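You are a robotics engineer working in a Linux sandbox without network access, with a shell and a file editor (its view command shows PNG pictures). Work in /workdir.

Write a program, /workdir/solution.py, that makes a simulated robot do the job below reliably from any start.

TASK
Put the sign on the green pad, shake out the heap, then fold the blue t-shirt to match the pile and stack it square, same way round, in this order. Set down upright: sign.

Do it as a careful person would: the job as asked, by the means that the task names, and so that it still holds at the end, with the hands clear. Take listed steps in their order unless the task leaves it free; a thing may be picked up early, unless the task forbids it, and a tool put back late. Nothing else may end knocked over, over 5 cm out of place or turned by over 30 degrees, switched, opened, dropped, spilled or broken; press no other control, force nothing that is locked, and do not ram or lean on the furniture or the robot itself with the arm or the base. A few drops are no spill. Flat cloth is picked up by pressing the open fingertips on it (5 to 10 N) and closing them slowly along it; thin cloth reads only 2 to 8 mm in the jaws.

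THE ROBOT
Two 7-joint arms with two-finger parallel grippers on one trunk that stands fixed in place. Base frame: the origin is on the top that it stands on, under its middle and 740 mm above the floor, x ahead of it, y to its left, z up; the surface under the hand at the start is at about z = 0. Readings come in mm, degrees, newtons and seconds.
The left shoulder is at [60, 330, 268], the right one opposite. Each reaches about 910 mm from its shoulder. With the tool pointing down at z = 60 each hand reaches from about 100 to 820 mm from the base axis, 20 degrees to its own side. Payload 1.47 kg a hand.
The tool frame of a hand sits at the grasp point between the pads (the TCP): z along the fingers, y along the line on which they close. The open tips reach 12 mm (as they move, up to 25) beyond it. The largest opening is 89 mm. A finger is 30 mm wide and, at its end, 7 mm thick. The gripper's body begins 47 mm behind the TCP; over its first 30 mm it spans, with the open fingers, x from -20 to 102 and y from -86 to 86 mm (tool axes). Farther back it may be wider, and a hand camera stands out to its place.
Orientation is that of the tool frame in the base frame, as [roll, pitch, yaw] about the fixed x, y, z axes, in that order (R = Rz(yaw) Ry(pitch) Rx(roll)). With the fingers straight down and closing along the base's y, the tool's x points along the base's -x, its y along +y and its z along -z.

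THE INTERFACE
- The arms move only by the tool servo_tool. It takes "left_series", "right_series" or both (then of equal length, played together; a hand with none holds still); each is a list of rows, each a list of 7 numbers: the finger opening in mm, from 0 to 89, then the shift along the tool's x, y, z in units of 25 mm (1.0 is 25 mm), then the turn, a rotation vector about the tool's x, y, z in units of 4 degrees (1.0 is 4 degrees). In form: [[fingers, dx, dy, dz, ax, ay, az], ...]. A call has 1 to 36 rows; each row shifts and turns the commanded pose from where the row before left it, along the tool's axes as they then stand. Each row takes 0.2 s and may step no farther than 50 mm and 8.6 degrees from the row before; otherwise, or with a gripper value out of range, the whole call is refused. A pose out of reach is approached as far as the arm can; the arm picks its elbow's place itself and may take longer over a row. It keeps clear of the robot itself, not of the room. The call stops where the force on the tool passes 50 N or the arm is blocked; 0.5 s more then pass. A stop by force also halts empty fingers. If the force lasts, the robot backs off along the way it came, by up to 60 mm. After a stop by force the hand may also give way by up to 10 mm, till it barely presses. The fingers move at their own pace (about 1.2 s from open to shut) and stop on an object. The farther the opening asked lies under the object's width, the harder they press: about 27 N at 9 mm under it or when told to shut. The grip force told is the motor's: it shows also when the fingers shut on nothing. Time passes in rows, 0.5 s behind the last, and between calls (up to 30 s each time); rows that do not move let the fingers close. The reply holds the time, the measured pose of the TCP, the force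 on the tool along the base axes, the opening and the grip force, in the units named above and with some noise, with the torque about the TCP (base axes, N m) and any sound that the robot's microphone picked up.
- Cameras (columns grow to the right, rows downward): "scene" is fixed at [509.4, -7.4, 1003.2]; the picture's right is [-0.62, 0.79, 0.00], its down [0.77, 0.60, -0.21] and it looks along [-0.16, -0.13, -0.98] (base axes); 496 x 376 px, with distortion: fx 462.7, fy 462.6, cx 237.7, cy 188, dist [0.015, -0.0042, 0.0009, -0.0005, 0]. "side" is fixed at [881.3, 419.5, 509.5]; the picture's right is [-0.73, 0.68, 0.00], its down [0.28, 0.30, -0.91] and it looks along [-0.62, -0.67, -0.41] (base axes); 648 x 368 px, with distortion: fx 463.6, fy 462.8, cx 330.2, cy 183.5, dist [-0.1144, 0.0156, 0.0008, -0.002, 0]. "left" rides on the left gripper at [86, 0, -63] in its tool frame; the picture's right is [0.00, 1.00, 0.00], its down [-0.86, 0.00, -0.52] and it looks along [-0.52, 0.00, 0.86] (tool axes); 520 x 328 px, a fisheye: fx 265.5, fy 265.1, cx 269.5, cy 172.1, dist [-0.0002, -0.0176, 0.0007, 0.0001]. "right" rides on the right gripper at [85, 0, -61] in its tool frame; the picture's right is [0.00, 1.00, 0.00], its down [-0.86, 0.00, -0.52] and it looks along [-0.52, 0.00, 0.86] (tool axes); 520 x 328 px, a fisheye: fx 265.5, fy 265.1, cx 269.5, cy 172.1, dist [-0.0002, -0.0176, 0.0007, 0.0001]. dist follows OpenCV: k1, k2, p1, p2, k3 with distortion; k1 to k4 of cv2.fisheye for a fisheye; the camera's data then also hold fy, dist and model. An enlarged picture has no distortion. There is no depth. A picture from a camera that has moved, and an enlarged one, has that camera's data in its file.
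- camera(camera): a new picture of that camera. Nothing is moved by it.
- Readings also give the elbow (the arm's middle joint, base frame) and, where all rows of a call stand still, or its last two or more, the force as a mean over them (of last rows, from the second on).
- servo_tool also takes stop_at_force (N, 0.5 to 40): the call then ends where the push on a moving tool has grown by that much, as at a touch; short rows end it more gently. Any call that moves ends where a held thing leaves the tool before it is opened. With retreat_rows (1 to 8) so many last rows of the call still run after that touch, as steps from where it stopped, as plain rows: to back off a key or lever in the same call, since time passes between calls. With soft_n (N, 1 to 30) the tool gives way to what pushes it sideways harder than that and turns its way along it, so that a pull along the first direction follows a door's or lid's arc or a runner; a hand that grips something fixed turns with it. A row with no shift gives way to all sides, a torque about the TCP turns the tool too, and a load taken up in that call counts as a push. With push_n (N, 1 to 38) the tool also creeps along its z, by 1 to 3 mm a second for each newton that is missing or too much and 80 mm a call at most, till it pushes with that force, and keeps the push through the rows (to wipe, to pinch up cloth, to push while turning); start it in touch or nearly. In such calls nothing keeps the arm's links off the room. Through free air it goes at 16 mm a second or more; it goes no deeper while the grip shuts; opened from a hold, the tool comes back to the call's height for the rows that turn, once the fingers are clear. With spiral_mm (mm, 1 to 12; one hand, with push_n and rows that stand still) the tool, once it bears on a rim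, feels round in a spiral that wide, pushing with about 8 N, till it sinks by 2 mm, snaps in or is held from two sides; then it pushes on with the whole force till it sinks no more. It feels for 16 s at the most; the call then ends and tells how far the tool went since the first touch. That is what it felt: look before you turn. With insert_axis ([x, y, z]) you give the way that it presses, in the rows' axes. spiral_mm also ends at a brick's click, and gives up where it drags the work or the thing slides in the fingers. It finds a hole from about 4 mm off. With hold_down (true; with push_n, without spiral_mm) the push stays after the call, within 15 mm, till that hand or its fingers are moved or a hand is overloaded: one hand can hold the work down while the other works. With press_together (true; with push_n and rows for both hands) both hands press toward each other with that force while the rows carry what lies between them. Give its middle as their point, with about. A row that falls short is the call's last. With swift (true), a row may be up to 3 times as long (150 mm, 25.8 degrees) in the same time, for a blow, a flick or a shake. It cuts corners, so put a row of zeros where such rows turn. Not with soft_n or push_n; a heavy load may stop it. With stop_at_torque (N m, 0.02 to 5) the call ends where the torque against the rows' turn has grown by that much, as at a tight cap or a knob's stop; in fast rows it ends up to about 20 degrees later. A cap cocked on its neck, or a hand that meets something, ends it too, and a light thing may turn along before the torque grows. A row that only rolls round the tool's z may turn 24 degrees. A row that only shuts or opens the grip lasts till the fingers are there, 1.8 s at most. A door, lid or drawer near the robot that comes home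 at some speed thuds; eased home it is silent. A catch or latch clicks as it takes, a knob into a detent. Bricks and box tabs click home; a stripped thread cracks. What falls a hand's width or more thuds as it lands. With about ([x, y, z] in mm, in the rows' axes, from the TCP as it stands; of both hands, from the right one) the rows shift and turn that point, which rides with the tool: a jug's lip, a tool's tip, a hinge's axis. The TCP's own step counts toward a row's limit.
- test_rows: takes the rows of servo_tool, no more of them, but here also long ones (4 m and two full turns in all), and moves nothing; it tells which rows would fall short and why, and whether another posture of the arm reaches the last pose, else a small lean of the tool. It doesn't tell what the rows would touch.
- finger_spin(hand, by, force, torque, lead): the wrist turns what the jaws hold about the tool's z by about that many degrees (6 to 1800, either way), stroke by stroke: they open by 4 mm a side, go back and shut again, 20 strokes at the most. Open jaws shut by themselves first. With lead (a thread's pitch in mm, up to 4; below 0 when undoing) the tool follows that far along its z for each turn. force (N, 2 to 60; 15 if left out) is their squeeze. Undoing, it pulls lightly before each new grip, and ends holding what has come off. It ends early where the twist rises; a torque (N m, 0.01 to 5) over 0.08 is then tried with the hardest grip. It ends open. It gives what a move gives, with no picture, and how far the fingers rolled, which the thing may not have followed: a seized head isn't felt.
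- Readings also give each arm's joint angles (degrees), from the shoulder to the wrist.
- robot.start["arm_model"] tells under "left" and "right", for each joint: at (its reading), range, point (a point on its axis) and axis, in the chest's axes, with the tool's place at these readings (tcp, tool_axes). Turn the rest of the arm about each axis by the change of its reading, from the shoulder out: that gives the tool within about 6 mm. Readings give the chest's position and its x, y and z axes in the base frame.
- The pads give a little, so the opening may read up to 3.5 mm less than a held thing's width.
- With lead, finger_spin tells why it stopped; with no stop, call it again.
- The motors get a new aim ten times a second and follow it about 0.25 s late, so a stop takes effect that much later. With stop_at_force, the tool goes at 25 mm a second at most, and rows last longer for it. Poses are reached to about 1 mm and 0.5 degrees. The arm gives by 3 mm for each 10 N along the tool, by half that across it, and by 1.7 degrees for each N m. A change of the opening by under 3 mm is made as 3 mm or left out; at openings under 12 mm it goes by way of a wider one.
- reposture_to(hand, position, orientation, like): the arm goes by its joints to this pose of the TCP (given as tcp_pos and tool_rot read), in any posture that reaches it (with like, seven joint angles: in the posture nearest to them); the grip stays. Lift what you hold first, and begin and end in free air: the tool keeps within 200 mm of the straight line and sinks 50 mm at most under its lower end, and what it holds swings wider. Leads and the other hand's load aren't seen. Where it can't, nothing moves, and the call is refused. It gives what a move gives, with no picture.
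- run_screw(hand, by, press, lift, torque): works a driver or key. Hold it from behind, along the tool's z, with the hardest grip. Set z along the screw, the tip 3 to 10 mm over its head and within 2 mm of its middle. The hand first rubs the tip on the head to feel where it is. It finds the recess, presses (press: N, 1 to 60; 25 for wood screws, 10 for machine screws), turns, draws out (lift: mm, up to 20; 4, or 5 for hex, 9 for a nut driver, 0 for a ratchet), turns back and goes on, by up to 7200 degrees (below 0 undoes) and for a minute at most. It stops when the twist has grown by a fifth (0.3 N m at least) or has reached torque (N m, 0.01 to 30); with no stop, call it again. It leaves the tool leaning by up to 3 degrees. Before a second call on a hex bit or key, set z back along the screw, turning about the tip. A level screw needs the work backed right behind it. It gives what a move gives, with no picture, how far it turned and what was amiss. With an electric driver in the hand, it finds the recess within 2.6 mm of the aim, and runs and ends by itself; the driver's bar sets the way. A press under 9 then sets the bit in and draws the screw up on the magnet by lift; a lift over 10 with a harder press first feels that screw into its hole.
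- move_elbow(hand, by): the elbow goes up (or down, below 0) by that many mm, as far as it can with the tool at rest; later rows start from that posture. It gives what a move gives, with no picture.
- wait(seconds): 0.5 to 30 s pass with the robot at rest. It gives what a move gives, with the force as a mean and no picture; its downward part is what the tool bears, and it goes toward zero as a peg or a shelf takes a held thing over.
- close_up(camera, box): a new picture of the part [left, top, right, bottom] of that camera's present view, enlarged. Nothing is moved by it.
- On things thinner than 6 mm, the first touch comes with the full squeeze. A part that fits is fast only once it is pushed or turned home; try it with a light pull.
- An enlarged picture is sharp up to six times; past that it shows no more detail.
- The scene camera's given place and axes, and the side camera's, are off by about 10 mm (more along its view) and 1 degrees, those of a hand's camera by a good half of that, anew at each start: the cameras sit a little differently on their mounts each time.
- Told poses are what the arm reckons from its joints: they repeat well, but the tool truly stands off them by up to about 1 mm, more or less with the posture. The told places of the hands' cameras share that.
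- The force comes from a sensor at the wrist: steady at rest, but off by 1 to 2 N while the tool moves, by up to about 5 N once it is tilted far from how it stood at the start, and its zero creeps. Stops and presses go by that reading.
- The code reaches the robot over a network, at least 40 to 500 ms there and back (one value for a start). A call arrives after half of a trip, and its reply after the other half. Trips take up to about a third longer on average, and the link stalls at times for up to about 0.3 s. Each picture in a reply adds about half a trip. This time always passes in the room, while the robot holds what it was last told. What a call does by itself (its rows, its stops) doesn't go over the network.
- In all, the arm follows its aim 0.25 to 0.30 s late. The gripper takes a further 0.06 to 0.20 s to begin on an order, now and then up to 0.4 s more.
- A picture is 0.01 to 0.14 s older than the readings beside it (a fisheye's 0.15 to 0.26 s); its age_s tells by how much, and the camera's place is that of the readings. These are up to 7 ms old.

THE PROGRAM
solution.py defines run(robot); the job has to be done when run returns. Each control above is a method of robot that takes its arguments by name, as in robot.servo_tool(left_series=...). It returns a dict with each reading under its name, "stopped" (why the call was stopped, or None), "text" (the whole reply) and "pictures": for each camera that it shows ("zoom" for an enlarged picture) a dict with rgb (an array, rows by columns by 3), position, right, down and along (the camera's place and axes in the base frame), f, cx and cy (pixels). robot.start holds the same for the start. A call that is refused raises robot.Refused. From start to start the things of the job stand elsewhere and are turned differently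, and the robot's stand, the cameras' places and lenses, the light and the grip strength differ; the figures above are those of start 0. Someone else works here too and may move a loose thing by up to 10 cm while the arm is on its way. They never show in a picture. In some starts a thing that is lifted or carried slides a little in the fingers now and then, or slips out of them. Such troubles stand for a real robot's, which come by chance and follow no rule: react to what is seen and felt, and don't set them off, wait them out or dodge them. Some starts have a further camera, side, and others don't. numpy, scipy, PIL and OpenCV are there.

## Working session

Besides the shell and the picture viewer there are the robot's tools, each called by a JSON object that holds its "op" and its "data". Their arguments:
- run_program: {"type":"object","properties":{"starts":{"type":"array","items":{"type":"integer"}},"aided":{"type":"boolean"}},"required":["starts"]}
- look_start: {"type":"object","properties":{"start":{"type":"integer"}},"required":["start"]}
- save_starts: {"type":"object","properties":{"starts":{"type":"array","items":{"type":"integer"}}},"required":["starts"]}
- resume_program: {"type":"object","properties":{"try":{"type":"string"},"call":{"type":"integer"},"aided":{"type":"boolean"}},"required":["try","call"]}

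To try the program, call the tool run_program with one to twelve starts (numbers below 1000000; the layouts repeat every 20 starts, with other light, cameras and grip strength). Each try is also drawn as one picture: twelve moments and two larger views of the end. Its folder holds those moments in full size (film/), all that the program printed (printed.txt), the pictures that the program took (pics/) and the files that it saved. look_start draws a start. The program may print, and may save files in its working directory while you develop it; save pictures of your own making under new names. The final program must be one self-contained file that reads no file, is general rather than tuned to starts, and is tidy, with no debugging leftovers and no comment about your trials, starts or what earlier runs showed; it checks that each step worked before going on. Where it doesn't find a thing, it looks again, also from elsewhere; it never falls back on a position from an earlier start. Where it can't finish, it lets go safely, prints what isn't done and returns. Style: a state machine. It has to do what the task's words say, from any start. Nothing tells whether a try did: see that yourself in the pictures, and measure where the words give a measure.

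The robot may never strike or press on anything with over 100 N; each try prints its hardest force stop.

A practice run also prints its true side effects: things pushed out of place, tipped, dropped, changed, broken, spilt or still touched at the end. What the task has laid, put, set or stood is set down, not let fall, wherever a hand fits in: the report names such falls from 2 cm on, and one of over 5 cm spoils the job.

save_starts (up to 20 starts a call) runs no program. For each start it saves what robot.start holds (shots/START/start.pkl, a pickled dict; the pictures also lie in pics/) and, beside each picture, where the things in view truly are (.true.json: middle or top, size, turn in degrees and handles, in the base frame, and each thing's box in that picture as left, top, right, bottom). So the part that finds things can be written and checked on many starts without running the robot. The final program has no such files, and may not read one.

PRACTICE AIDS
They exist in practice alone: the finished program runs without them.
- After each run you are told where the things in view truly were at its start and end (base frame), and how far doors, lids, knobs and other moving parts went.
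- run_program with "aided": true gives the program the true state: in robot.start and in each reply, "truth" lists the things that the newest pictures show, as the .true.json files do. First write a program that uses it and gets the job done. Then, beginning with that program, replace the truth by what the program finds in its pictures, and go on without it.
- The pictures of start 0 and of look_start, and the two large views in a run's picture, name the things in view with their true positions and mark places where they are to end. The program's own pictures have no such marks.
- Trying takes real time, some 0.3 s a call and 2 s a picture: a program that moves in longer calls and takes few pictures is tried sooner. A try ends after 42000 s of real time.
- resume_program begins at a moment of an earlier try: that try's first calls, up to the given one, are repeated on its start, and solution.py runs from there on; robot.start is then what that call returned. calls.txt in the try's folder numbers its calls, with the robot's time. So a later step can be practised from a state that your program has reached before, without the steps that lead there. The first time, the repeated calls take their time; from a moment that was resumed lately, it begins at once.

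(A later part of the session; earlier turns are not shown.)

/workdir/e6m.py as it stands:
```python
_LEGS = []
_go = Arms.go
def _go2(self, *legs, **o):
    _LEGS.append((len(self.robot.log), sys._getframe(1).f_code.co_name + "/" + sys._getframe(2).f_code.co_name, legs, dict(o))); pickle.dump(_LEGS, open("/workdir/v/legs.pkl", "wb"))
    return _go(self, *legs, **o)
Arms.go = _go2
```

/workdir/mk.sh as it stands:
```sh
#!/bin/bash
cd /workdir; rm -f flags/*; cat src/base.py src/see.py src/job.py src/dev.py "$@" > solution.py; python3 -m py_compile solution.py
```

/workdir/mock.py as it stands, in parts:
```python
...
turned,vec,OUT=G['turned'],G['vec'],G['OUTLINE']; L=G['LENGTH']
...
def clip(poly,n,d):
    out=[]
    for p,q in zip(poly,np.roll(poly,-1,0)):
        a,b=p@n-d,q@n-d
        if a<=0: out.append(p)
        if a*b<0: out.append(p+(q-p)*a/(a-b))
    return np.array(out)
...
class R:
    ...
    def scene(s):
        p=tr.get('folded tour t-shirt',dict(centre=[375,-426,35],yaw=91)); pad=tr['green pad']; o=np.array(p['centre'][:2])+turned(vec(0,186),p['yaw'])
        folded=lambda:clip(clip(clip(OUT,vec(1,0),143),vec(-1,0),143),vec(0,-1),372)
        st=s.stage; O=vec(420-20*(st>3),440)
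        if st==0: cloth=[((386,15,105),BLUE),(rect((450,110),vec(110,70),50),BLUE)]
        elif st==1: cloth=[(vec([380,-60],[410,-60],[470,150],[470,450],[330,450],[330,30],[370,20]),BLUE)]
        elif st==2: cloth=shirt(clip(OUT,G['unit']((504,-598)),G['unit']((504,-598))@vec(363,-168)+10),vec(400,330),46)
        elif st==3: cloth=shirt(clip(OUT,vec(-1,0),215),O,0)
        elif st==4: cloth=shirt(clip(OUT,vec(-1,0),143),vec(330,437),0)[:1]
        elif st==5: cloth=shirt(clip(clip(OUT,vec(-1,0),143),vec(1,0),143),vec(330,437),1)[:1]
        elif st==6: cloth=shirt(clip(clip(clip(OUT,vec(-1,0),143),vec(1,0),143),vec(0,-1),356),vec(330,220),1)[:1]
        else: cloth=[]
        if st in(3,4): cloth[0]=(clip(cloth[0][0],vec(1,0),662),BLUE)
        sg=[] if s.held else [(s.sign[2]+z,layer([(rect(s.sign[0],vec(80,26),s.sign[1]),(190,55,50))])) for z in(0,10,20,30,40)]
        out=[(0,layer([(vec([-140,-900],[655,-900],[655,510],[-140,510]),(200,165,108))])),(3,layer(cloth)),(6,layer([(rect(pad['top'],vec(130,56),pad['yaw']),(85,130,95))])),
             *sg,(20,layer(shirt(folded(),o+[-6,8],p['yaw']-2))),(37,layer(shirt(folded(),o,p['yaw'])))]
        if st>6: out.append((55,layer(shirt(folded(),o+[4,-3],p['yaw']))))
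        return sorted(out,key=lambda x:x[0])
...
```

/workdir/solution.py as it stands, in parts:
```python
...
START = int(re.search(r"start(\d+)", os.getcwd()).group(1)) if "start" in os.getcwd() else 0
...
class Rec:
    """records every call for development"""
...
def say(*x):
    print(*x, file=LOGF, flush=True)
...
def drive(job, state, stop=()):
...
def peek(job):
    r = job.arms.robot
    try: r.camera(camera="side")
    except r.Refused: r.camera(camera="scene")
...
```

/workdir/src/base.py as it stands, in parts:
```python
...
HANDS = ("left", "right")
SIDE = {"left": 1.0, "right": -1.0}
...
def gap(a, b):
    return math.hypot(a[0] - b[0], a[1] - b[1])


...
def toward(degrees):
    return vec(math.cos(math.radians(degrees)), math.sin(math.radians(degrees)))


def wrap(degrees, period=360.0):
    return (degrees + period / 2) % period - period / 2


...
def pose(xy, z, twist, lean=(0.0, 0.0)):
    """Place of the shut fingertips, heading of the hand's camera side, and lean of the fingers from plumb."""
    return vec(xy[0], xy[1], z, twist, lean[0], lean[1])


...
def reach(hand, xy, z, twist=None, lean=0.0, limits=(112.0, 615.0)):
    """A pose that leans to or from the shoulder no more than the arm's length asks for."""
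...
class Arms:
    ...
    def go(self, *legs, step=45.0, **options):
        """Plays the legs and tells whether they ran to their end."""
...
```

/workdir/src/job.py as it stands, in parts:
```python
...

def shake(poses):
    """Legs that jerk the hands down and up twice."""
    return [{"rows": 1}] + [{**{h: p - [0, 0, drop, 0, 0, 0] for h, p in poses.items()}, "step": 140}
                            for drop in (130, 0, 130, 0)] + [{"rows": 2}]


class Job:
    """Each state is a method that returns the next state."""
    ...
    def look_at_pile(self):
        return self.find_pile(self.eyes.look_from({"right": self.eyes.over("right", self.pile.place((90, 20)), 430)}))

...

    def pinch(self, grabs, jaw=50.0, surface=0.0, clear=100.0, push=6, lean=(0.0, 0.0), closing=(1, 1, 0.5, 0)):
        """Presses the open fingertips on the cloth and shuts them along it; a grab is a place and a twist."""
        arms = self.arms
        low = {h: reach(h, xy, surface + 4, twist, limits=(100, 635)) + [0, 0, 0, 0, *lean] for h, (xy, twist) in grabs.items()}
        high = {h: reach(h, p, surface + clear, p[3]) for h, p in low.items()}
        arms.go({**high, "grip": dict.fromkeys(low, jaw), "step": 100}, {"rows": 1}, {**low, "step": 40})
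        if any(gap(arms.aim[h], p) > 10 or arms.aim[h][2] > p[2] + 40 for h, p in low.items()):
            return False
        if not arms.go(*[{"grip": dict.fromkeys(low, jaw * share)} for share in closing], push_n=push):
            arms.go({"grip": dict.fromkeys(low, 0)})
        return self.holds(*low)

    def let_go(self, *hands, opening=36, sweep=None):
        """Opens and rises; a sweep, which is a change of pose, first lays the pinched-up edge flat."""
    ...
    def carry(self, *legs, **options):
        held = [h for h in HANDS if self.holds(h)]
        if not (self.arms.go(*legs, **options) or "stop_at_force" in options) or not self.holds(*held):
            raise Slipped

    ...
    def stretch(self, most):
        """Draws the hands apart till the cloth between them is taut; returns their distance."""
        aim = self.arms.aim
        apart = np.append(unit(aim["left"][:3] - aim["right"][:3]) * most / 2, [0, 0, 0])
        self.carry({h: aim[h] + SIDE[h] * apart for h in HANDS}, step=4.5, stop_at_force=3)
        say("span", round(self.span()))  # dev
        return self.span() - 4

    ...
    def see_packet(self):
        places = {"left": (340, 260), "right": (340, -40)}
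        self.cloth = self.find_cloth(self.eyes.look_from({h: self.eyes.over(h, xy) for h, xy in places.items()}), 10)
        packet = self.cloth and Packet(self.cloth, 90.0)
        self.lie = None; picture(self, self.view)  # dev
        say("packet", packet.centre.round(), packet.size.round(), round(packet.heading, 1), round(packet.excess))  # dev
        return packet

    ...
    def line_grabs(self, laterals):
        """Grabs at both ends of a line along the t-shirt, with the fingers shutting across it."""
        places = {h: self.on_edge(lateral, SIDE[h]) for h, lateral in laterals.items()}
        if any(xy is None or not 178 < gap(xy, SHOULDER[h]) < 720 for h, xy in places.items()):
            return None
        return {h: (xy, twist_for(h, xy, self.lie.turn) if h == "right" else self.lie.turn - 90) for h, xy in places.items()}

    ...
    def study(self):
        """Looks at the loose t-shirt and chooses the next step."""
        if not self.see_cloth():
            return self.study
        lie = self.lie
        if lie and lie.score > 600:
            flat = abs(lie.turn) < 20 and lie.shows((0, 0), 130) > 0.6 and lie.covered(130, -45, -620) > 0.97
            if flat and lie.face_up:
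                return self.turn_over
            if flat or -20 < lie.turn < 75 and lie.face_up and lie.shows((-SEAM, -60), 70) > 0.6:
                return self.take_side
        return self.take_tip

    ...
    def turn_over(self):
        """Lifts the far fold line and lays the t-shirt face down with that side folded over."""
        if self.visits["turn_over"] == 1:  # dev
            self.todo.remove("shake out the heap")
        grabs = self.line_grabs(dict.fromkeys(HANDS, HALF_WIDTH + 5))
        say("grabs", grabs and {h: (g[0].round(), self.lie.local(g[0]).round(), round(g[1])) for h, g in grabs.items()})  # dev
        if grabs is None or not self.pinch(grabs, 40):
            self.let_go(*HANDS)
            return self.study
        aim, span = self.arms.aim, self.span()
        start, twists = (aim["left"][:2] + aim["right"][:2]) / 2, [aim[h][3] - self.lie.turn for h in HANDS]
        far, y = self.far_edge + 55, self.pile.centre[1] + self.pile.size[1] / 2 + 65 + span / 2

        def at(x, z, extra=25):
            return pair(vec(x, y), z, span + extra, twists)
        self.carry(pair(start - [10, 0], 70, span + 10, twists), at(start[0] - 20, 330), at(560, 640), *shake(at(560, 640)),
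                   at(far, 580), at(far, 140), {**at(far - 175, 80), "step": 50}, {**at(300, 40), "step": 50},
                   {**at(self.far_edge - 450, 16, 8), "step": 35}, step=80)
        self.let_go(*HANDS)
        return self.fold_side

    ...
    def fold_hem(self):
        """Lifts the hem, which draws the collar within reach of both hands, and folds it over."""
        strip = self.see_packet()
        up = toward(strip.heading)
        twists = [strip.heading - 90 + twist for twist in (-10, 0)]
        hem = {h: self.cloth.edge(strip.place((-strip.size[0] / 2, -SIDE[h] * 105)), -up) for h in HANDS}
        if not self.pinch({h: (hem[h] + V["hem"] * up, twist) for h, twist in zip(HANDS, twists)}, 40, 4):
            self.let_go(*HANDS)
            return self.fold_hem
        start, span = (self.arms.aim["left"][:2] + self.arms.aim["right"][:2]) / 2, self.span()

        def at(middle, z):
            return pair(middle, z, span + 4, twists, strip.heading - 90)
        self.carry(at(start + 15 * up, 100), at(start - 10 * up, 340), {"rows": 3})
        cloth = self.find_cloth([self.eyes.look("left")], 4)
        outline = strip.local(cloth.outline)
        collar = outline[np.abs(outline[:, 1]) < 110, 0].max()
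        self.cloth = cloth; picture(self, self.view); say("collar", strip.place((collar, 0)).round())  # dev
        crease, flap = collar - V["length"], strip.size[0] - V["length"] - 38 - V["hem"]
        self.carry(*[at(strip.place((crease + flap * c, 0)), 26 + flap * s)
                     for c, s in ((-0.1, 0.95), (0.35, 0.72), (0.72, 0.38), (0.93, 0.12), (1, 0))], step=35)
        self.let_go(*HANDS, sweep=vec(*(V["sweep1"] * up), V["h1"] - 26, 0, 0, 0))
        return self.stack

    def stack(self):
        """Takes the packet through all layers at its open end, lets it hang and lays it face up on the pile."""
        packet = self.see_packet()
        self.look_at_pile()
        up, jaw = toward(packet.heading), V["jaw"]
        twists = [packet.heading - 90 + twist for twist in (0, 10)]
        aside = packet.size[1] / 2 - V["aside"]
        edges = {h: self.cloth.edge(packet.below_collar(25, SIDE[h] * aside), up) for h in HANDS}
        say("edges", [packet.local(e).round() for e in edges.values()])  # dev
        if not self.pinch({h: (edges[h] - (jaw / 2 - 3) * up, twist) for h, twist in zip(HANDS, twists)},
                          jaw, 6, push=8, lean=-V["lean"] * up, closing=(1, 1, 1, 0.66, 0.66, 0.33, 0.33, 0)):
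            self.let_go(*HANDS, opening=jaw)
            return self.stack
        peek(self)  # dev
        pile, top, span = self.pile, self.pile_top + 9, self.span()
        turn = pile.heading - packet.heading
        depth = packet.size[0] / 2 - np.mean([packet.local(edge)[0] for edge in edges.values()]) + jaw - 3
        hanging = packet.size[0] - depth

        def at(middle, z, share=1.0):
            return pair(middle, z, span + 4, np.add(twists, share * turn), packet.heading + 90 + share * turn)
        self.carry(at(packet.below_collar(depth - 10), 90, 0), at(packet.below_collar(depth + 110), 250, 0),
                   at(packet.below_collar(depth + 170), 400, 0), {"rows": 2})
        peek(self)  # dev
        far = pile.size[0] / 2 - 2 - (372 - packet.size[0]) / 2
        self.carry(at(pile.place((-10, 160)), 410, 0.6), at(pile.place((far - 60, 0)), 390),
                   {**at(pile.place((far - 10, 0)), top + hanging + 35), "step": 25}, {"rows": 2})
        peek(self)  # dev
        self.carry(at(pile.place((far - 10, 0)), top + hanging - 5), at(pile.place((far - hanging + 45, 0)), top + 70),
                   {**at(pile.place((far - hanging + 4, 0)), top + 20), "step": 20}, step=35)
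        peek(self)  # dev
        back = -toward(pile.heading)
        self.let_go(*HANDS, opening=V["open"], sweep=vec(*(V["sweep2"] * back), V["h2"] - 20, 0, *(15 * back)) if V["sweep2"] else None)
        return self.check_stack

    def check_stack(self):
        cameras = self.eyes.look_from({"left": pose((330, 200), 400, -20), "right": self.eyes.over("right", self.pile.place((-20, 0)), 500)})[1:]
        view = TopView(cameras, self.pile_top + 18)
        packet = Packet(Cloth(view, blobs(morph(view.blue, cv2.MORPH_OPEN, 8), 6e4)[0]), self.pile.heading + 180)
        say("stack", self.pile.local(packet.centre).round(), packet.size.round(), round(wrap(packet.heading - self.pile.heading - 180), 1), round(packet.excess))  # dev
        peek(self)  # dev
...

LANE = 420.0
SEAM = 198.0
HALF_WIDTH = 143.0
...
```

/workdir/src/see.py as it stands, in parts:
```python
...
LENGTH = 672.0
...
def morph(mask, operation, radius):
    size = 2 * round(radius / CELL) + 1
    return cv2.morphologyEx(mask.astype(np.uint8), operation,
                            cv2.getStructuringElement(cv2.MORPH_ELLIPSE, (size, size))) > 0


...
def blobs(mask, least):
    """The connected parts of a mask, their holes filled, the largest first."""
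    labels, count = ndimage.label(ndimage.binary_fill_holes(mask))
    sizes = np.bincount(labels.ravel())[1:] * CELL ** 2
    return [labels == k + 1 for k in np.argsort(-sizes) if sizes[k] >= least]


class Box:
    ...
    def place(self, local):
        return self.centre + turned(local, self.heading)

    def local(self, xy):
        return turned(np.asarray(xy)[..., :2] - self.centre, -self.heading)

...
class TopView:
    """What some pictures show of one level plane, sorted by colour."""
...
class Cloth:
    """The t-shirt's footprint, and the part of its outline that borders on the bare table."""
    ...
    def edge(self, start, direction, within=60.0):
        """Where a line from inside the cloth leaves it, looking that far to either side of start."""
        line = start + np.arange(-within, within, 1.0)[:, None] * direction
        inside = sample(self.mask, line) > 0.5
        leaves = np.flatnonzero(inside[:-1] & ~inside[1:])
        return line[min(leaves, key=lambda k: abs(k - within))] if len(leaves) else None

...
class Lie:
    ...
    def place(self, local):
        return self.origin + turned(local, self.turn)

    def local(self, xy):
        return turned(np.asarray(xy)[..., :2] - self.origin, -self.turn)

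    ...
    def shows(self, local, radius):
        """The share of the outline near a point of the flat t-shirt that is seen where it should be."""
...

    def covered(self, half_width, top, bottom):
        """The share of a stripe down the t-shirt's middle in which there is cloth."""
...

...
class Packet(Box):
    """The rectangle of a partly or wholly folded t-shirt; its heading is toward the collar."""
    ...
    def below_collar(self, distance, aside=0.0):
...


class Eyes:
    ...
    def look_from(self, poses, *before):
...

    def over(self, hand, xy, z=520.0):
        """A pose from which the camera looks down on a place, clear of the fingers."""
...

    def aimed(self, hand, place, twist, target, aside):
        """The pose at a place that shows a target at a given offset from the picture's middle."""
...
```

```bash
cd /workdir; cp src/job.py v/job_016.py; python3 - <<'E'
s=open('src/job.py').read()
def rep(a,b):
    global s
    assert s.count(a)==1,(s.count(a),a); s=s.replace(a,b)
rep('''            flat = abs(lie.turn) < 20 and lie.shows((0, 0), 130) > 0.6 and lie.covered(130, -45, -620) > 0.97
            if flat and lie.face_up:
                return self.turn_over
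            if flat or -20''','''            open_out = abs(lie.turn) < 20 and lie.shows((0, 0), 130) > 0.6 and lie.covered(130, -45, -560) > 0.97
            if V.get("again") and self.visits["study"] == 2: return self.take_side  # dev
            if open_out and lie.face_up and lie.score > 1100 and lie.shows((0, -LENGTH), 200) > 0.75:
                return self.turn_over
            if open_out or -20''')
rep('''self.line_grabs(dict.fromkeys(HANDS, HALF_WIDTH + 5))''','''self.line_grabs(dict(zip(HANDS, V["line"])))''')
rep('''        hem = {h: self.cloth.edge(strip.place((-strip.size[0] / 2, -SIDE[h] * 105)), -up) for h in HANDS}
''','''        outward = {h: -SIDE[h] * toward(strip.heading + 90) for h in HANDS}
        sides = {h: self.cloth.edge(strip.below_collar(strip.size[0] - 35) + 130 * outward[h], outward[h]) for h in HANDS}
        hem = {h: self.cloth.edge(sides[h] - V["corner"] * outward[h] - 35 * up, -up) for h in HANDS}
        say("hem", [strip.local(p).round().tolist() for p in hem.values()])  # dev
''')
i=s.index('    def stack(self):'); j=s.index('LANE = 420.0')
s=s[:i]+'''    def stack(self):
        """Takes the packet by both side edges, turns it over in the air and lays it face up on the pile."""
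        arms, packet = self.arms, self.see_packet()
        self.look_at_pile()
        across, jaw, depth = toward(packet.heading + 90), V["jaw"], V["depth"]
        edges = {h: self.cloth.edge(packet.below_collar(depth, SIDE[h] * packet.size[1] / 2), SIDE[h] * across) for h in HANDS}
        say("edges", [packet.local(e).round().tolist() for e in edges.values()])  # dev
        grabs = {h: (edges[h] - SIDE[h] * (jaw / 2 - V["beyond"]) * across, packet.heading - 90 + 90 * SIDE[h]) for h in HANDS}
        if not self.pinch(grabs, jaw, 6, push=8, closing=(1, 1, 1, 0.66, 0.66, 0.33, 0.33, 0),
                          drift={h: -SIDE[h] * V["drift"] * across for h in HANDS}):
            self.let_go(*HANDS, opening=jaw)
            return self.stack
        peek(self)  # dev
        pile, top, span = self.pile, self.pile_top + 9, self.span()
        start, lean = (arms.aim["left"][:2] + arms.aim["right"][:2]) / 2, V["lean"]
        up, hanging = toward(packet.heading), packet.size[0] - depth + 8

        def turning(xy, z, share, flip, inward):
            return flipped(xy, z, span, packet.heading + share * (pile.heading - packet.heading), flip, inward)

        def over_pile(along, z, flip, inward):
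            return turning(pile.place((along, 0)), top + z, 1, flip, inward)
        self.carry(turning(start - 5 * up, 70, 0, 0, 6), turning(start - 150 * up, 330, 0, 0, 8), step=40)
        peek(self)  # dev
        self.carry(turning((370, -10), 350, 0.33, 0, 22), turning((385, -40), 350, 0.67, 18, 48), turning((400, -70), 350, 1, 50, 70))
        span = self.stretch(40) + V["taut"]
        peek(self)  # dev
        self.carry(turning((410, -70), 350, 1, 120, 70), turning((410, -70), 350, 1, V["over"], 70))
        peek(self)  # dev
        far = pile.size[0] / 2 - (pile.size[0] - packet.size[0]) / 2
        end, touch = far - packet.size[0] + depth, far - V["touch"]
        self.carry(turning(pile.place((60, 150)), 375, 1, 150, 65), {**over_pile(touch - 15, hanging + 50, V["flip"], 60), "step": 30},
                   {**over_pile(touch, hanging + 25, V["flip"], 60), "step": 8}, {"rows": 2})
        peek(self)  # dev
        self.carry(over_pile(touch, hanging - 10, V["flip"], 60), over_pile(end + 50, 75, 165, (60 + lean) / 2),
                   {**over_pile(end, V["height"], V["last"], lean), "step": 20}, step=35)
        peek(self)  # dev
        out = {h: vec(*(SIDE[h] * V["out"] * toward(pile.heading + 90)), V["rise"], 0, 0, 0) for h in HANDS}
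        arms.go({"grip": dict.fromkeys(HANDS, V["open"]), "rows": 3}, {**{h: arms.aim[h] + out[h] for h in HANDS}, "step": 12},
                {h: arms.aim[h] + out[h] * 1.3 + [0, 0, 80, 0, 0, 0] for h in HANDS})
        return self.check_stack

    def check_stack(self):
        self.arms.go({"left": reach("left", (330, -100), 300, -120), "step": 100})
        cameras = self.eyes.look_from({"left": pose((330, 200), 400, -20), "right": self.eyes.over("right", self.pile.place((-20, 0)), 500)})[1:]
        view = TopView(cameras, self.pile_top + 18)
        packet = Packet(Cloth(view, blobs(morph(view.blue, cv2.MORPH_OPEN, 8), 6e4)[0]), self.pile.heading + 180)
        say("stack", self.pile.local(packet.centre).round(), packet.size.round(), round(wrap(packet.heading - self.pile.heading - 180), 1), round(packet.excess))  # dev
        peek(self)  # dev
        self.eyes.look_from({"right": self.eyes.aimed("right", np.append(self.pile.place((0, 300)), 150), 0, np.append(self.pile.centre, 60), (0, -0.3))})  # dev
        self.eyes.look_from({"right": self.eyes.over("right", self.pile.place((150, 0)), 330)})  # dev
        return None


'''+s[j:]
rep('''def shake(poses):''','''def flipped(middle, z, span, direction, flip, inward):
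    """Poses of both hands at the side edges of a packet. Its collar pointed in the given direction
    before the hands, leaning toward each other, rolled it up and over by flip degrees."""
    across = toward(direction + 90)
    return {h: pose(middle + SIDE[h] * span / 2 * across, z, direction - 90 + SIDE[h] * (90 - flip), -SIDE[h] * inward * across)
            for h in HANDS}


def shake(poses):''')
rep('''push=6, lean=(0.0, 0.0), closing=(1, 1, 0.5, 0)):''','''push=6, closing=(1, 1, 0.5, 0), drift=None):''')
rep(''' + [0, 0, 0, 0, *lean] for h, (xy''',''' for h, (xy''')
rep('''        if not arms.go(*[{"grip": dict.fromkeys(low, jaw * share)} for share in closing], push_n=push):''',
'''        if not arms.go(*[{"grip": dict.fromkeys(low, jaw * share),
                          **{h: arms.aim[h] + [*(shift * (1 - share)), 0, 0, 0, 0] for h, shift in (drift or {}).items()}}
                         for share in closing], push_n=push):''')
open('src/job.py','w').write(s)
E
cat > e6.py <<'E'
V = dict(line=(150, 133), width=284, inset=20, take=(70, 27), sweep0=55, corner=19, hem=12, sweep1=60, h1=10, length=365,
         jaw=64, depth=108, beyond=3, drift=0, taut=0, over=195, flip=130, touch=25, last=180, lean=55, height=20, open=26, out=45, rise=4)
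V.update({4: dict(),
          8: dict(lean=25, height=12, open=36, rise=0, again=1),
          12: dict(jaw=76, drift=8, depth=115, lean=40, height=16, take=(70, 31)),
          7: dict(jaw=56, depth=102, flip=110, touch=15, lean=60, over=180, corner=16),
          16: dict(jaw=72, depth=120, flip=150, touch=35, last=190, lean=40, height=16, open=34, take=(74, 31)),
          11: dict(jaw=64, drift=12, lean=15, height=12, open=44, out=40, rise=0, line=(152, 128))}.get(START, {}))
@guarded
def run(robot):
    robot = Rec(robot, 11000)
    job = Job(robot); say(V)
    drive(job, job.survey)
E
sed -i 's/vec(0,-1),356)/vec(0,-1),368)/' mock.py
./mk.sh e6.py e6m.py; python3 mock.py 4; grep -n "==\|reach" /tmp/m/start4/log.txt | cut -c1-200 | tail -12; sed -n '/== stack/,$p' /tmp/m/start4/log.txt | cut -c1-220
```

```text
mock end t 214 true fix {'left': [-0.29, -0.08, 0.75, 2.64, -6.57, -0.02], 'right': [-0.28, 0.07, -0.72, 0.97, 0.94, 6.3]}
39:== draw_out 1
42:== take_end 1
48:== spread 1
54:== take_shoulder 1
59:== lay_flat 1
65:== study 2
68:== turn_over 1
75:== fold_side 1
84:== fold_hem 1
96:== stack 1
110: #99 _go2 real 21 t=197.7  right reach 644 [ 525. -544.  363.] right reach 644 [ 529. -544.  357.] right reach 644 [ 533. -544.  351.] right reach 644 [ 536. -544.  345.] right reach 644 [ 540. -5
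113:== check_stack 1
== stack 1
 #84 _go2 real 19 t=167.9  | l [379, 250, 520, -14, 14, -4] F[-0.1, -0.2, 0.0] w36.0 | r [310, -71, 520, 46, 17, 17] F[0.0, 0.0, -0.1] w36.0
   #86 cloth area 100104 ink 0
packet [333.  37.] [368. 284.] 90.7 2
 #87 _go2 real 20 t=170.4  | r [425, -388, 430, -9, 24, -4] F[0.0, 0.0, -0.1] w36.0
pad [ 589. -336.] [129.  47.] -87.8 pile [ 378. -417.] [379. 291.] 1.6
edges [[76.0, 142.0], [76.0, -142.0]]
 #89 _go2 real 20 t=173.5  | l [220, 111, 10, 91, 0, 0] F[-0.1, -0.2, 0.0] w64.0 | r [445, 114, 10, -89, 0, 0] F[0.0, 0.0, -0.1] w64.0
 #90 _go2 real 20 t=178.0  | l [220, 111, 10, 91, 0, 0] F[-0.1, -0.2, 0.0] w4.0 | r [445, 114, 10, -89, 0, 0] F[0.0, 0.0, -0.1] w4.0
 #92 _go2 real 21 t=181.1  | l [221, -39, 330, 91, 8, 0] F[-0.1, -0.2, 0.0] w4.0 | r [447, -36, 330, -89, -8, 0] F[0.0, 0.0, -0.1] w4.0
 #94 _go2 real 21 t=186.2  | l [397, 43, 350, -48, 2, -70] F[-0.1, -0.2, 0.0] w4.0 | r [403, -183, 350, -128, -2, 70] F[0.0, 0.0, -0.1] w4.0
 #95 _go2 real 21 t=188.1  | l [396, 63, 350, -48, 2, -70] F[-0.1, -0.2, 0.0] w4.0 | r [404, -203, 350, -128, -2, 70] F[0.0, 0.0, -0.1] w4.0
span 266
 #97 _go2 real 21 t=193.0  | l [406, 61, 350, -193, 2, -70] F[-0.1, -0.2, 0.0] w4.0 | r [414, -201, 350, 17, -2, 70] F[0.0, 0.0, -0.1] w4.0
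 #99 _go2 real 21 t=197.7  right reach 644 [ 525. -544.  363.] right reach 644 [ 529. -544.  357.] right reach 644 [ 533. -544.  351.] right reach 644 [ 536. -544.  345.] right reach 644 [ 540. -544.  338.] right reach 6
 #101 _go2 real 21 t=201.4  | l [298, -289, 66, -178, 2, -55] F[-0.1, -0.2, 0.0] w4.0 | r [305, -550, 66, 2, -2, 55] F[0.0, 0.0, -0.1] w4.0
 #103 _go2 real 21 t=204.3  | l [296, -230, 151, -178, 2, -55] F[-0.1, -0.2, 0.0] w26.0 | r [307, -609, 151, 2, -2, 55] F[0.0, 0.0, -0.1] w26.0
== check_stack 1
 #104 _go2 real 21 t=206.0  | l [330, -100, 300, -120, 0, 0] F[-0.1, -0.2, 0.0] w26.0
 #105 _go2 real 21 t=208.3  | l [330, 200, 400, -20, 0, 0] F[-0.1, -0.2, 0.0] w26.0 | r [370, -422, 500, -16, 17, -5] F[0.0, 0.0, -0.1] w26.0
stack [ 3. -2.] [372. 287.] 0.4 4
 #109 _go2 real 22 t=211.2  | r [369, -118, 150, 0, 6, -73] F[0.0, 0.0, -0.1] w26.0
 #111 _go2 real 22 t=213.5  | r [485, -406, 330, -10, 24, -4] F[0.0, 0.0, -0.1] w26.0
```

```bash
cd /workdir; python3 - <<'E'
s=open('src/job.py').read()
def rep(a,b):
    global s
    assert s.count(a)==1,(s.count(a),a); s=s.replace(a,b)
rep('''            return turning(pile.place((along, 0)), top + z, 1, flip, inward)
''','''            ahead = vec(0, 0, 0, 0, *(toward(pile.heading) * np.clip(along / 10, 0, 14)))
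            return {h: p + ahead for h, p in turning(pile.place((along, 0)), top + z, 1, flip, inward).items()}
''')
open('src/job.py','w').write(s)
E
sed -i 's/vec(0,-1),368),vec(330,220),1)/vec(0,-1),368),vec(355,288),1)/' mock.py
cat > e7.py <<'E'
V = {}
@guarded
def run(robot):
    robot = Rec(robot, 900)
    job = Job(robot); a = job.arms
    def study(): pass
    job.study = study
    drive(job, job.survey, ("study",))
    for n, nm, legs, o in pickle.load(open(f"/workdir/v/legs{START}.pkl", "rb")):
        if n < 72 or "push_n" in o: continue
        o.pop("stop_at_force", None)
        if n == 95: legs = [{h: a.aim[h] + [0, SIDE[h] * 5, 0, 0, 0, 0] for h in HANDS}]
        out = []
        for leg in legs:
            leg = {k: (v.copy() if k in HANDS else v) for k, v in leg.items()}
            hs = [h for h in HANDS if h in leg]
            near = any(gap(leg[h], (380, 30)) < 235 for h in hs) or 73 <= n <= 92
            for h in hs:
                leg[h][2] = max(leg[h][2], 175 if near else 18)
            out.append(leg)
        for part in ([out] if n < 92 else [[l] for l in out]):
            a.go(*part, **o); say("      n", n, nm, {h: part[-1][h].round().tolist() for h in HANDS if h in part[-1]}, [a.last[h + "_joint angles"] for h in HANDS])
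        if n in (94, 97, 99, 101): peek(job)
E
./mk.sh e6.py e6m.py; for s in 4 8 12 7 16 11; do python3 mock.py $s >/dev/null; grep -c reach /tmp/m/start$s/log.txt; cp v/legs.pkl v/legs$s.pkl; done; python3 - <<'E'
import pickle
for s in (4,8):
  print([(n,nm[:18]) for n,nm,l,o in pickle.load(open(f'/workdir/v/legs{s}.pkl','rb')) if n>70])
E
```

```text
0
28
0
0
0
0
[(71, 'pinch/fold_side'), (72, 'pinch/fold_side'), (73, 'carry/fold_side'), (74, 'let_go/fold_side'), (75, 'look_from/see_pack'), (78, 'pinch/fold_hem'), (79, 'pinch/fold_hem'), (80, 'carry/fold_hem'), (82, 'carry/fold_hem'), (83, 'let_go/fold_hem'), (84, 'look_from/see_pack'), (87, 'look_from/look_at_'), (89, 'pinch/stack'), (90, 'pinch/stack'), (92, 'carry/stack'), (94, 'carry/stack'), (95, 'carry/stretch'), (97, 'carry/stack'), (99, 'carry/stack'), (101, 'carry/stack'), (103, 'stack/drive'), (104, 'check_stack/drive'), (105, 'look_from/check_st'), (109, 'look_from/check_st'), (111, 'look_from/check_st')]
[(71, 'pinch/take_end'), (72, 'carry/spread'), (73, 'carry/stretch'), (74, 'carry/spread'), (75, 'let_go/spread'), (76, 'look_from/see_clot'), (78, 'let_go/take_should'), (79, 'look_from/see_clot'), (82, 'take_tip/drive'), (83, 'pinch/take_tip'), (84, 'pinch/take_tip'), (85, 'carry/draw_out'), (86, 'carry/draw_out'), (87, 'look_from/see_clot'), (89, 'pinch/take_end'), (90, 'pinch/take_end'), (91, 'carry/spread'), (92, 'carry/stretch'), (93, 'carry/spread'), (94, 'let_go/spread'), (95, 'look_from/see_clot'), (97, 'let_go/take_should'), (98, 'look_from/see_clot'), (101, 'take_tip/drive'), (102, 'pinch/take_tip'), (103, 'pinch/take_tip'), (104, 'carry/draw_out'), (105, 'carry/draw_out'), (106, 'look_from/see_clot'), (108, 'pinch/take_end'), (109, 'pinch/take_end'), (110, 'carry/spread'), (111, 'carry/stretch'),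 (112, 'carry/spread'), (113, 'let_go/spread'), (114, 'look_from/see_clot'), (116, 'let_go/take_should'), (117, 'look_from/see_clot'), (120, 'take_tip/drive'), (121, 'pinch/take_tip'), (122, 'pinch/take_tip'), (123, 'carry/draw_out'), (124, 'carry/draw_out'), (125, 'look_from/see_clot'), (127, 'pinch/take_end'), (128, 'pinch/take_end'), (129, 'carry/spread'), (130, 'carry/stretch'), (131, 'carry/spread'), (132, 'let_go/spread'), (133, 'look_from/see_clot'), (135, 'let_go/take_should'), (136, 'look_from/see_clot'), (139, 'take_tip/drive'), (140, 'pinch/take_tip'), (141, 'pinch/take_tip'), (142, 'carry/draw_out'), (143, 'carry/draw_out'), (144, 'look_from/see_clot'), (146, 'pinch/take_end'), (147, 'pinch/take_end'), (148, 'carry/spread'), (149, 'carry/stretch'), (150, 'carry/spread'), (151, 'let_go/spread'), (152, 'look_from/see_clot'), (154, 'let_go/take_should'), (155, 'look_from/see_clot'), (158, 'take_tip/drive'), (159, 'pinch/take_tip'), (160, 'pinch/take_tip'), (161, 'carry/draw_out'), (162, 'carry/draw_out'), (163, 'look_from/see_clot'), (165, 'pinch/take_end'), (166, 'pinch/take_end'), (167, 'carry/spread'), (168, 'carry/stretch'), (169, 'carry/spread'), (170, 'let_go/spread'), (171, 'look_from/see_clot'), (173, 'let_go/take_should')]
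```

```bash
cd /workdir; sed -i 's/if V.get("again") and self/if V.get("again") and not MOCK and self/' src/job.py; ./mk.sh e6.py e6m.py; for s in 8; do python3 mock.py $s >/dev/null; grep -c reach /tmp/m/start$s/log.txt; cp v/legs.pkl v/legs$s.pkl; done; python3 - <<'E'
import pickle
for s in (4,8,12,7,16,11):
  print([n for n,nm,l,o in pickle.load(open(f'/workdir/v/legs{s}.pkl','rb')) if 'stack' in nm])
E
./mk.sh e7.py
```

```text
0
[89, 90, 92, 94, 97, 99, 101, 103, 104, 105, 109, 111]
[89, 90, 92, 94, 97, 99, 101, 103, 104, 105, 109, 111]
[89, 90, 92, 94, 97, 99, 101, 103, 104, 105, 109, 111]
[89, 90, 92, 94, 97, 99, 101, 103, 104, 105, 109, 111]
[89, 90, 92, 94, 97, 99, 101, 103, 104, 105, 109, 111]
[89, 90, 92, 94, 97, 99, 101, 103, 104, 105, 109, 111]
```

{"op": "run_program", "data": {"starts": [4,8,12,7,16,11], "aided": true}}

```text
start 4: the program ran to its end; ended at 96 s after 58 calls; force stops 0; side effects: none; picture: runs/017_start4/film.png
truly, at the start (base frame, mm): sign middle [597.0, -136.0, 20.0], turned 98.0 degrees; green pad top [585.0, -336.0, 6.0], turned 91.0 degrees; blue tour t-shirt middle [386.0, 15.0, 41.0], its own corners (two of the hem, then the upper outer ends) [[481.0, 28.0, 9.0], [378.0, -7.0, 1.0], [472.0, 122.0, 8.0], [461.0, -49.0, 1.0]], the middle of its top edge [280.0, 49.0, 4.0], 12% lying open; folded tour t-shirt middle [376.0, -417.0, 35.0], turned 92.0 degrees; folded tour t-shirt middle [370.0, -411.0, 15.0], turned 90.0 degrees; shirt board middle [411.0, -411.0, 3.0], turned 91.0 degrees; patch plug middle [352.0, -616.0, 11.0], turned 90.0 degrees; patch plug middle [352.0, -656.0, 11.0], turned 90.0 degrees; patch plug middle [352.0, -688.0, 11.0], turned 90.0 degrees; patch lead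 middle [253.0, -637.0, 7.0]
truly, at the end (base frame, mm): sign middle [593.0, -334.0, 26.0], turned 90.0 degrees; green pad top [585.0, -336.0, 6.0], turned 91.0 degrees; blue tour t-shirt middle [386.0, 15.0, 41.0], its own corners (two of the hem, then the upper outer ends) [[481.0, 28.0, 9.0], [378.0, -7.0, 1.0], [472.0, 122.0, 8.0], [461.0, -49.0, 1.0]], the middle of its top edge [280.0, 49.0, 4.0], 12% lying open; folded tour t-shirt middle [376.0, -417.0, 35.0], turned 92.0 degrees; folded tour t-shirt middle [370.0, -411.0, 15.0], turned 90.0 degrees; patch plug middle [352.0, -616.0, 11.0], turned 90.0 degrees; shirt board middle [411.0, -411.0, 3.0], turned 91.0 degrees; patch plug middle [352.0, -656.0, 11.0], turned 90.0 degrees; patch plug middle [352.0, -688.0, 11.0], turned 90.0 degrees; patch plug middle [352.0, -728.0, 11.0], turned 90.0 degrees; patch plug middle [352.0, -760.0, 11.0], turned 90.0 degrees
truly, parts that move: brown shipping carton back bottom flap turns from 90 (shut) to 0 (open) degrees: 0 at the start, 0 to 0 on the way, 0 at the end
EXC StopIteration()

start 8: the program ran to its end; ended at 108 s after 69 calls; force stops 0; side effects: none; picture: runs/017_start8/film.png
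truly, at the start (base frame, mm): sign middle [564.0, -157.0, 20.0], turned 75.0 degrees; green pad top [597.0, -350.0, 6.0], turned 87.0 degrees; blue tour t-shirt middle [386.0, 15.0, 41.0], its own corners (two of the hem, then the upper outer ends) [[481.0, 28.0, 9.0], [378.0, -7.0, 1.0], [472.0, 122.0, 8.0], [461.0, -49.0, 1.0]], the middle of its top edge [280.0, 50.0, 4.0], 12% lying open; folded tour t-shirt middle [384.0, -418.0, 35.0], turned 89.0 degrees; folded tour t-shirt middle [378.0, -408.0, 15.0], turned 86.0 degrees; shirt board middle [419.0, -414.0, 3.0], turned 87.0 degrees; patch plug middle [352.0, -616.0, 11.0], turned 90.0 degrees; patch plug middle [352.0, -656.0, 11.0], turned 90.0 degrees; patch plug middle [352.0, -688.0, 11.0], turned 90.0 degrees; patch lead middle [253.0, -636.0, 7.0]; patch plug middle [352.0, -728.0, 11.0], turned 90.0 degrees
truly, at the end (base frame, mm): sign middle [605.0, -350.0, 26.0], turned 88.0 degrees; green pad top [597.0, -351.0, 6.0], turned 87.0 degrees; blue tour t-shirt middle [386.0, 15.0, 41.0], its own corners (two of the hem, then the upper outer ends) [[481.0, 28.0, 9.0], [378.0, -7.0, 1.0], [472.0, 122.0, 8.0], [461.0, -49.0, 1.0]], the middle of its top edge [280.0, 50.0, 4.0], 12% lying open; folded tour t-shirt middle [384.0, -418.0, 35.0], turned 89.0 degrees; patch plug middle [352.0, -616.0, 11.0], turned 90.0 degrees; folded tour t-shirt middle [378.0, -408.0, 15.0], turned 86.0 degrees; shirt board middle [419.0, -414.0, 3.0], turned 87.0 degrees; patch plug middle [352.0, -656.0, 11.0], turned 90.0 degrees; patch plug middle [352.0, -688.0, 11.0], turned 90.0 degrees; patch plug middle [352.0, -728.0, 11.0], turned 90.0 degrees; patch plug middle [352.0, -760.0, 11.0], turned 90.0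 degrees; patch lead tray middle [288.0, -708.0, 5.0], turned 90.0 degrees; patch lead middle [253.0, -636.0, 7.0]
truly, parts that move: brown shipping carton back bottom flap turns from 90 (shut) to 0 (open) degrees: 0 at the start, 0 to 0 on the way, 0 at the end
EXC StopIteration()

start 12: the program ran to its end; ended at 122 s after 68 calls; force stops 0; side effects: none; picture: runs/017_start12/film.png
truly, at the start (base frame, mm): sign middle [595.0, -184.0, 20.0], turned 99.0 degrees; green pad top [597.0, -335.0, 6.0], turned 92.0 degrees; blue tour t-shirt middle [386.0, 15.0, 41.0], its own corners (two of the hem, then the upper outer ends) [[481.0, 28.0, 9.0], [378.0, -7.0, 1.0], [472.0, 122.0, 8.0], [461.0, -49.0, 1.0]], the middle of its top edge [280.0, 50.0, 4.0], 12% lying open; folded tour t-shirt middle [390.0, -420.0, 35.0], turned 93.0 degrees; folded tour t-shirt middle [385.0, -415.0, 15.0], turned 91.0 degrees; shirt board middle [425.0, -413.0, 3.0], turned 92.0 degrees
truly, at the end (base frame, mm): sign middle [606.0, -333.0, 26.0], turned 92.0 degrees; green pad top [597.0, -335.0, 6.0], turned 92.0 degrees; blue tour t-shirt middle [386.0, 15.0, 41.0], its own corners (two of the hem, then the upper outer ends) [[481.0, 28.0, 9.0], [378.0, -7.0, 1.0], [472.0, 122.0, 8.0], [461.0, -49.0, 1.0]], the middle of its top edge [280.0, 50.0, 4.0], 12% lying open; folded tour t-shirt middle [390.0, -420.0, 35.0], turned 93.0 degrees; folded tour t-shirt middle [385.0, -415.0, 15.0], turned 91.0 degrees; shirt board middle [425.0, -413.0, 3.0], turned 92.0 degrees; patch plug middle [352.0, -616.0, 11.0], turned 90.0 degrees; patch plug middle [352.0, -656.0, 11.0], turned 90.0 degrees; patch plug middle [352.0, -688.0, 11.0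], turned 90.0 degrees; patch plug middle [352.0, -728.0, 11.0], turned 90.0 degrees; patch plug middle [352.0, -760.0, 11.0], turned 90.0 degrees
EXC StopIteration()

start 7: the program ran to its end; ended at 98 s after 58 calls; force stops 0; side effects: none; picture: runs/017_start7/film.png
truly, at the start (base frame, mm): sign middle [600.0, -174.0, 20.0], turned 115.0 degrees; green pad top [590.0, -345.0, 6.0], turned 89.0 degrees; blue tour t-shirt middle [374.0, 45.0, 41.0], its own corners (two of the hem, then the upper outer ends) [[279.0, 32.0, 9.0], [382.0, 67.0, 1.0], [288.0, -62.0, 8.0], [299.0, 109.0, 1.0]], the middle of its top edge [480.0, 11.0, 4.0], 12% lying open; folded tour t-shirt middle [380.0, -420.0, 35.0], turned 91.0 degrees; folded tour t-shirt middle [374.0, -412.0, 15.0], turned 88.0 degrees; shirt board middle [414.0, -415.0, 3.0], turned 89.0 degrees; patch plug middle [352.0, -616.0, 11.0], turned 90.0 degrees
truly, at the end (base frame, mm): sign middle [597.0, -345.0, 26.0], turned 90.0 degrees; green pad top [590.0, -345.0, 6.0], turned 89.0 degrees; blue tour t-shirt middle [374.0, 45.0, 41.0], its own corners (two of the hem, then the upper outer ends) [[279.0, 32.0, 9.0], [382.0, 67.0, 1.0], [288.0, -62.0, 8.0], [299.0, 109.0, 1.0]], the middle of its top edge [480.0, 11.0, 4.0], 12% lying open; folded tour t-shirt middle [380.0, -420.0, 35.0], turned 91.0 degrees; patch plug middle [352.0, -616.0, 11.0], turned 90.0 degrees; folded tour t-shirt middle [374.0, -412.0, 15.0], turned 88.0 degrees; shirt board middle [414.0, -415.0, 3.0], turned 89.0 degrees; patch plug middle [352.0, -656.0, 11.0], turned 90.0 degrees; patch plug middle [352.0, -688.0, 11.0], turned 90.0 degrees; patch plug middle [352.0, -728.0, 11.0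], turned 90.0 degrees; patch plug middle [352.0, -760.0, 11.0], turned 90.0 degrees
EXC StopIteration()

start 16: the program ran to its end; ended at 108 s after 58 calls; force stops 0; side effects: none; picture: runs/017_start16/film.png
truly, at the start (base frame, mm): sign middle [590.0, -192.0, 20.0], turned 89.0 degrees; green pad top [585.0, -348.0, 6.0], turned 90.0 degrees; blue tour t-shirt middle [374.0, 45.0, 41.0], its own corners (two of the hem, then the upper outer ends) [[279.0, 32.0, 9.0], [382.0, 67.0, 1.0], [288.0, -62.0, 8.0], [299.0, 109.0, 1.0]], the middle of its top edge [480.0, 11.0, 4.0], 12% lying open; folded tour t-shirt middle [375.0, -426.0, 35.0], turned 91.0 degrees; folded tour t-shirt middle [369.0, -418.0, 15.0], turned 89.0 degrees; shirt board middle [410.0, -420.0, 3.0], turned 90.0 degrees
truly, at the end (base frame, mm): sign middle [592.0, -346.0, 26.0], turned 90.0 degrees; green pad top [585.0, -348.0, 6.0], turned 90.0 degrees; blue tour t-shirt middle [374.0, 45.0, 41.0], its own corners (two of the hem, then the upper outer ends) [[279.0, 32.0, 9.0], [382.0, 67.0, 1.0], [288.0, -62.0, 8.0], [299.0, 109.0, 1.0]], the middle of its top edge [480.0, 11.0, 4.0], 12% lying open; folded tour t-shirt middle [375.0, -426.0, 35.0], turned 91.0 degrees; patch plug middle [352.0, -616.0, 11.0], turned 90.0 degrees; folded tour t-shirt middle [369.0, -418.0, 15.0], turned 89.0 degrees; shirt board middle [410.0, -420.0, 3.0], turned 90.0 degrees; patch plug middle [352.0, -656.0, 11.0], turned 90.0 degrees; patch plug middle [352.0, -688.0, 11.0], turned 90.0 degrees; patch plug middle [352.0, -728.0, 11.0], turned 90.0 degrees; patch plug middle [352.0, -760.0, 11.0], turned 90.0 degrees; patch lead tray middle [288.0, -708.0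, 5.0], turned 90.0 degrees; patch lead middle [253.0, -636.0, 7.0]; patch plug middle [352.0, -800.0, 11.0], turned 90.0 degrees; patch lead middle [253.0, -708.0, 7.0]
EXC StopIteration()

start 11: the program ran to its end; ended at 100 s after 58 calls; force stops 0; side effects: none; picture: runs/017_start11/film.png
truly, at the start (base frame, mm): sign middle [574.0, -188.0, 20.0], turned 86.0 degrees; green pad top [604.0, -352.0, 6.0], turned 89.0 degrees; blue tour t-shirt middle [374.0, 45.0, 41.0], its own corners (two of the hem, then the upper outer ends) [[279.0, 32.0, 9.0], [382.0, 67.0, 1.0], [288.0, -62.0, 8.0], [299.0, 109.0, 1.0]], the middle of its top edge [480.0, 11.0, 4.0], 12% lying open; folded tour t-shirt middle [392.0, -425.0, 35.0], turned 90.0 degrees; folded tour t-shirt middle [386.0, -416.0, 15.0], turned 87.0 degrees; shirt board middle [427.0, -420.0, 3.0], turned 89.0 degrees
truly, at the end (base frame, mm): sign middle [613.0, -350.0, 26.0], turned 90.0 degrees; green pad top [604.0, -352.0, 6.0], turned 89.0 degrees; blue tour t-shirt middle [374.0, 45.0, 41.0], its own corners (two of the hem, then the upper outer ends) [[279.0, 32.0, 9.0], [382.0, 67.0, 1.0], [288.0, -62.0, 8.0], [299.0, 109.0, 1.0]], the middle of its top edge [480.0, 11.0, 4.0], 12% lying open; folded tour t-shirt middle [392.0, -425.0, 35.0], turned 90.0 degrees; folded tour t-shirt middle [386.0, -416.0, 15.0], turned 87.0 degrees; shirt board middle [427.0, -420.0, 3.0], turned 89.0 degrees; patch plug middle [352.0, -616.0, 11.0], turned 90.0 degrees; patch plug middle [352.0, -656.0, 11.0], turned 90.0 degrees; patch plug middle [352.0, -688.0, 11.0], turned 90.0 degrees; patch plug middle [352.0, -728.0, 11.0], turned 90.0 degrees; patch plug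 middle [352.0, -760.0, 11.0], turned 90.0 degrees
EXC StopIteration()
```

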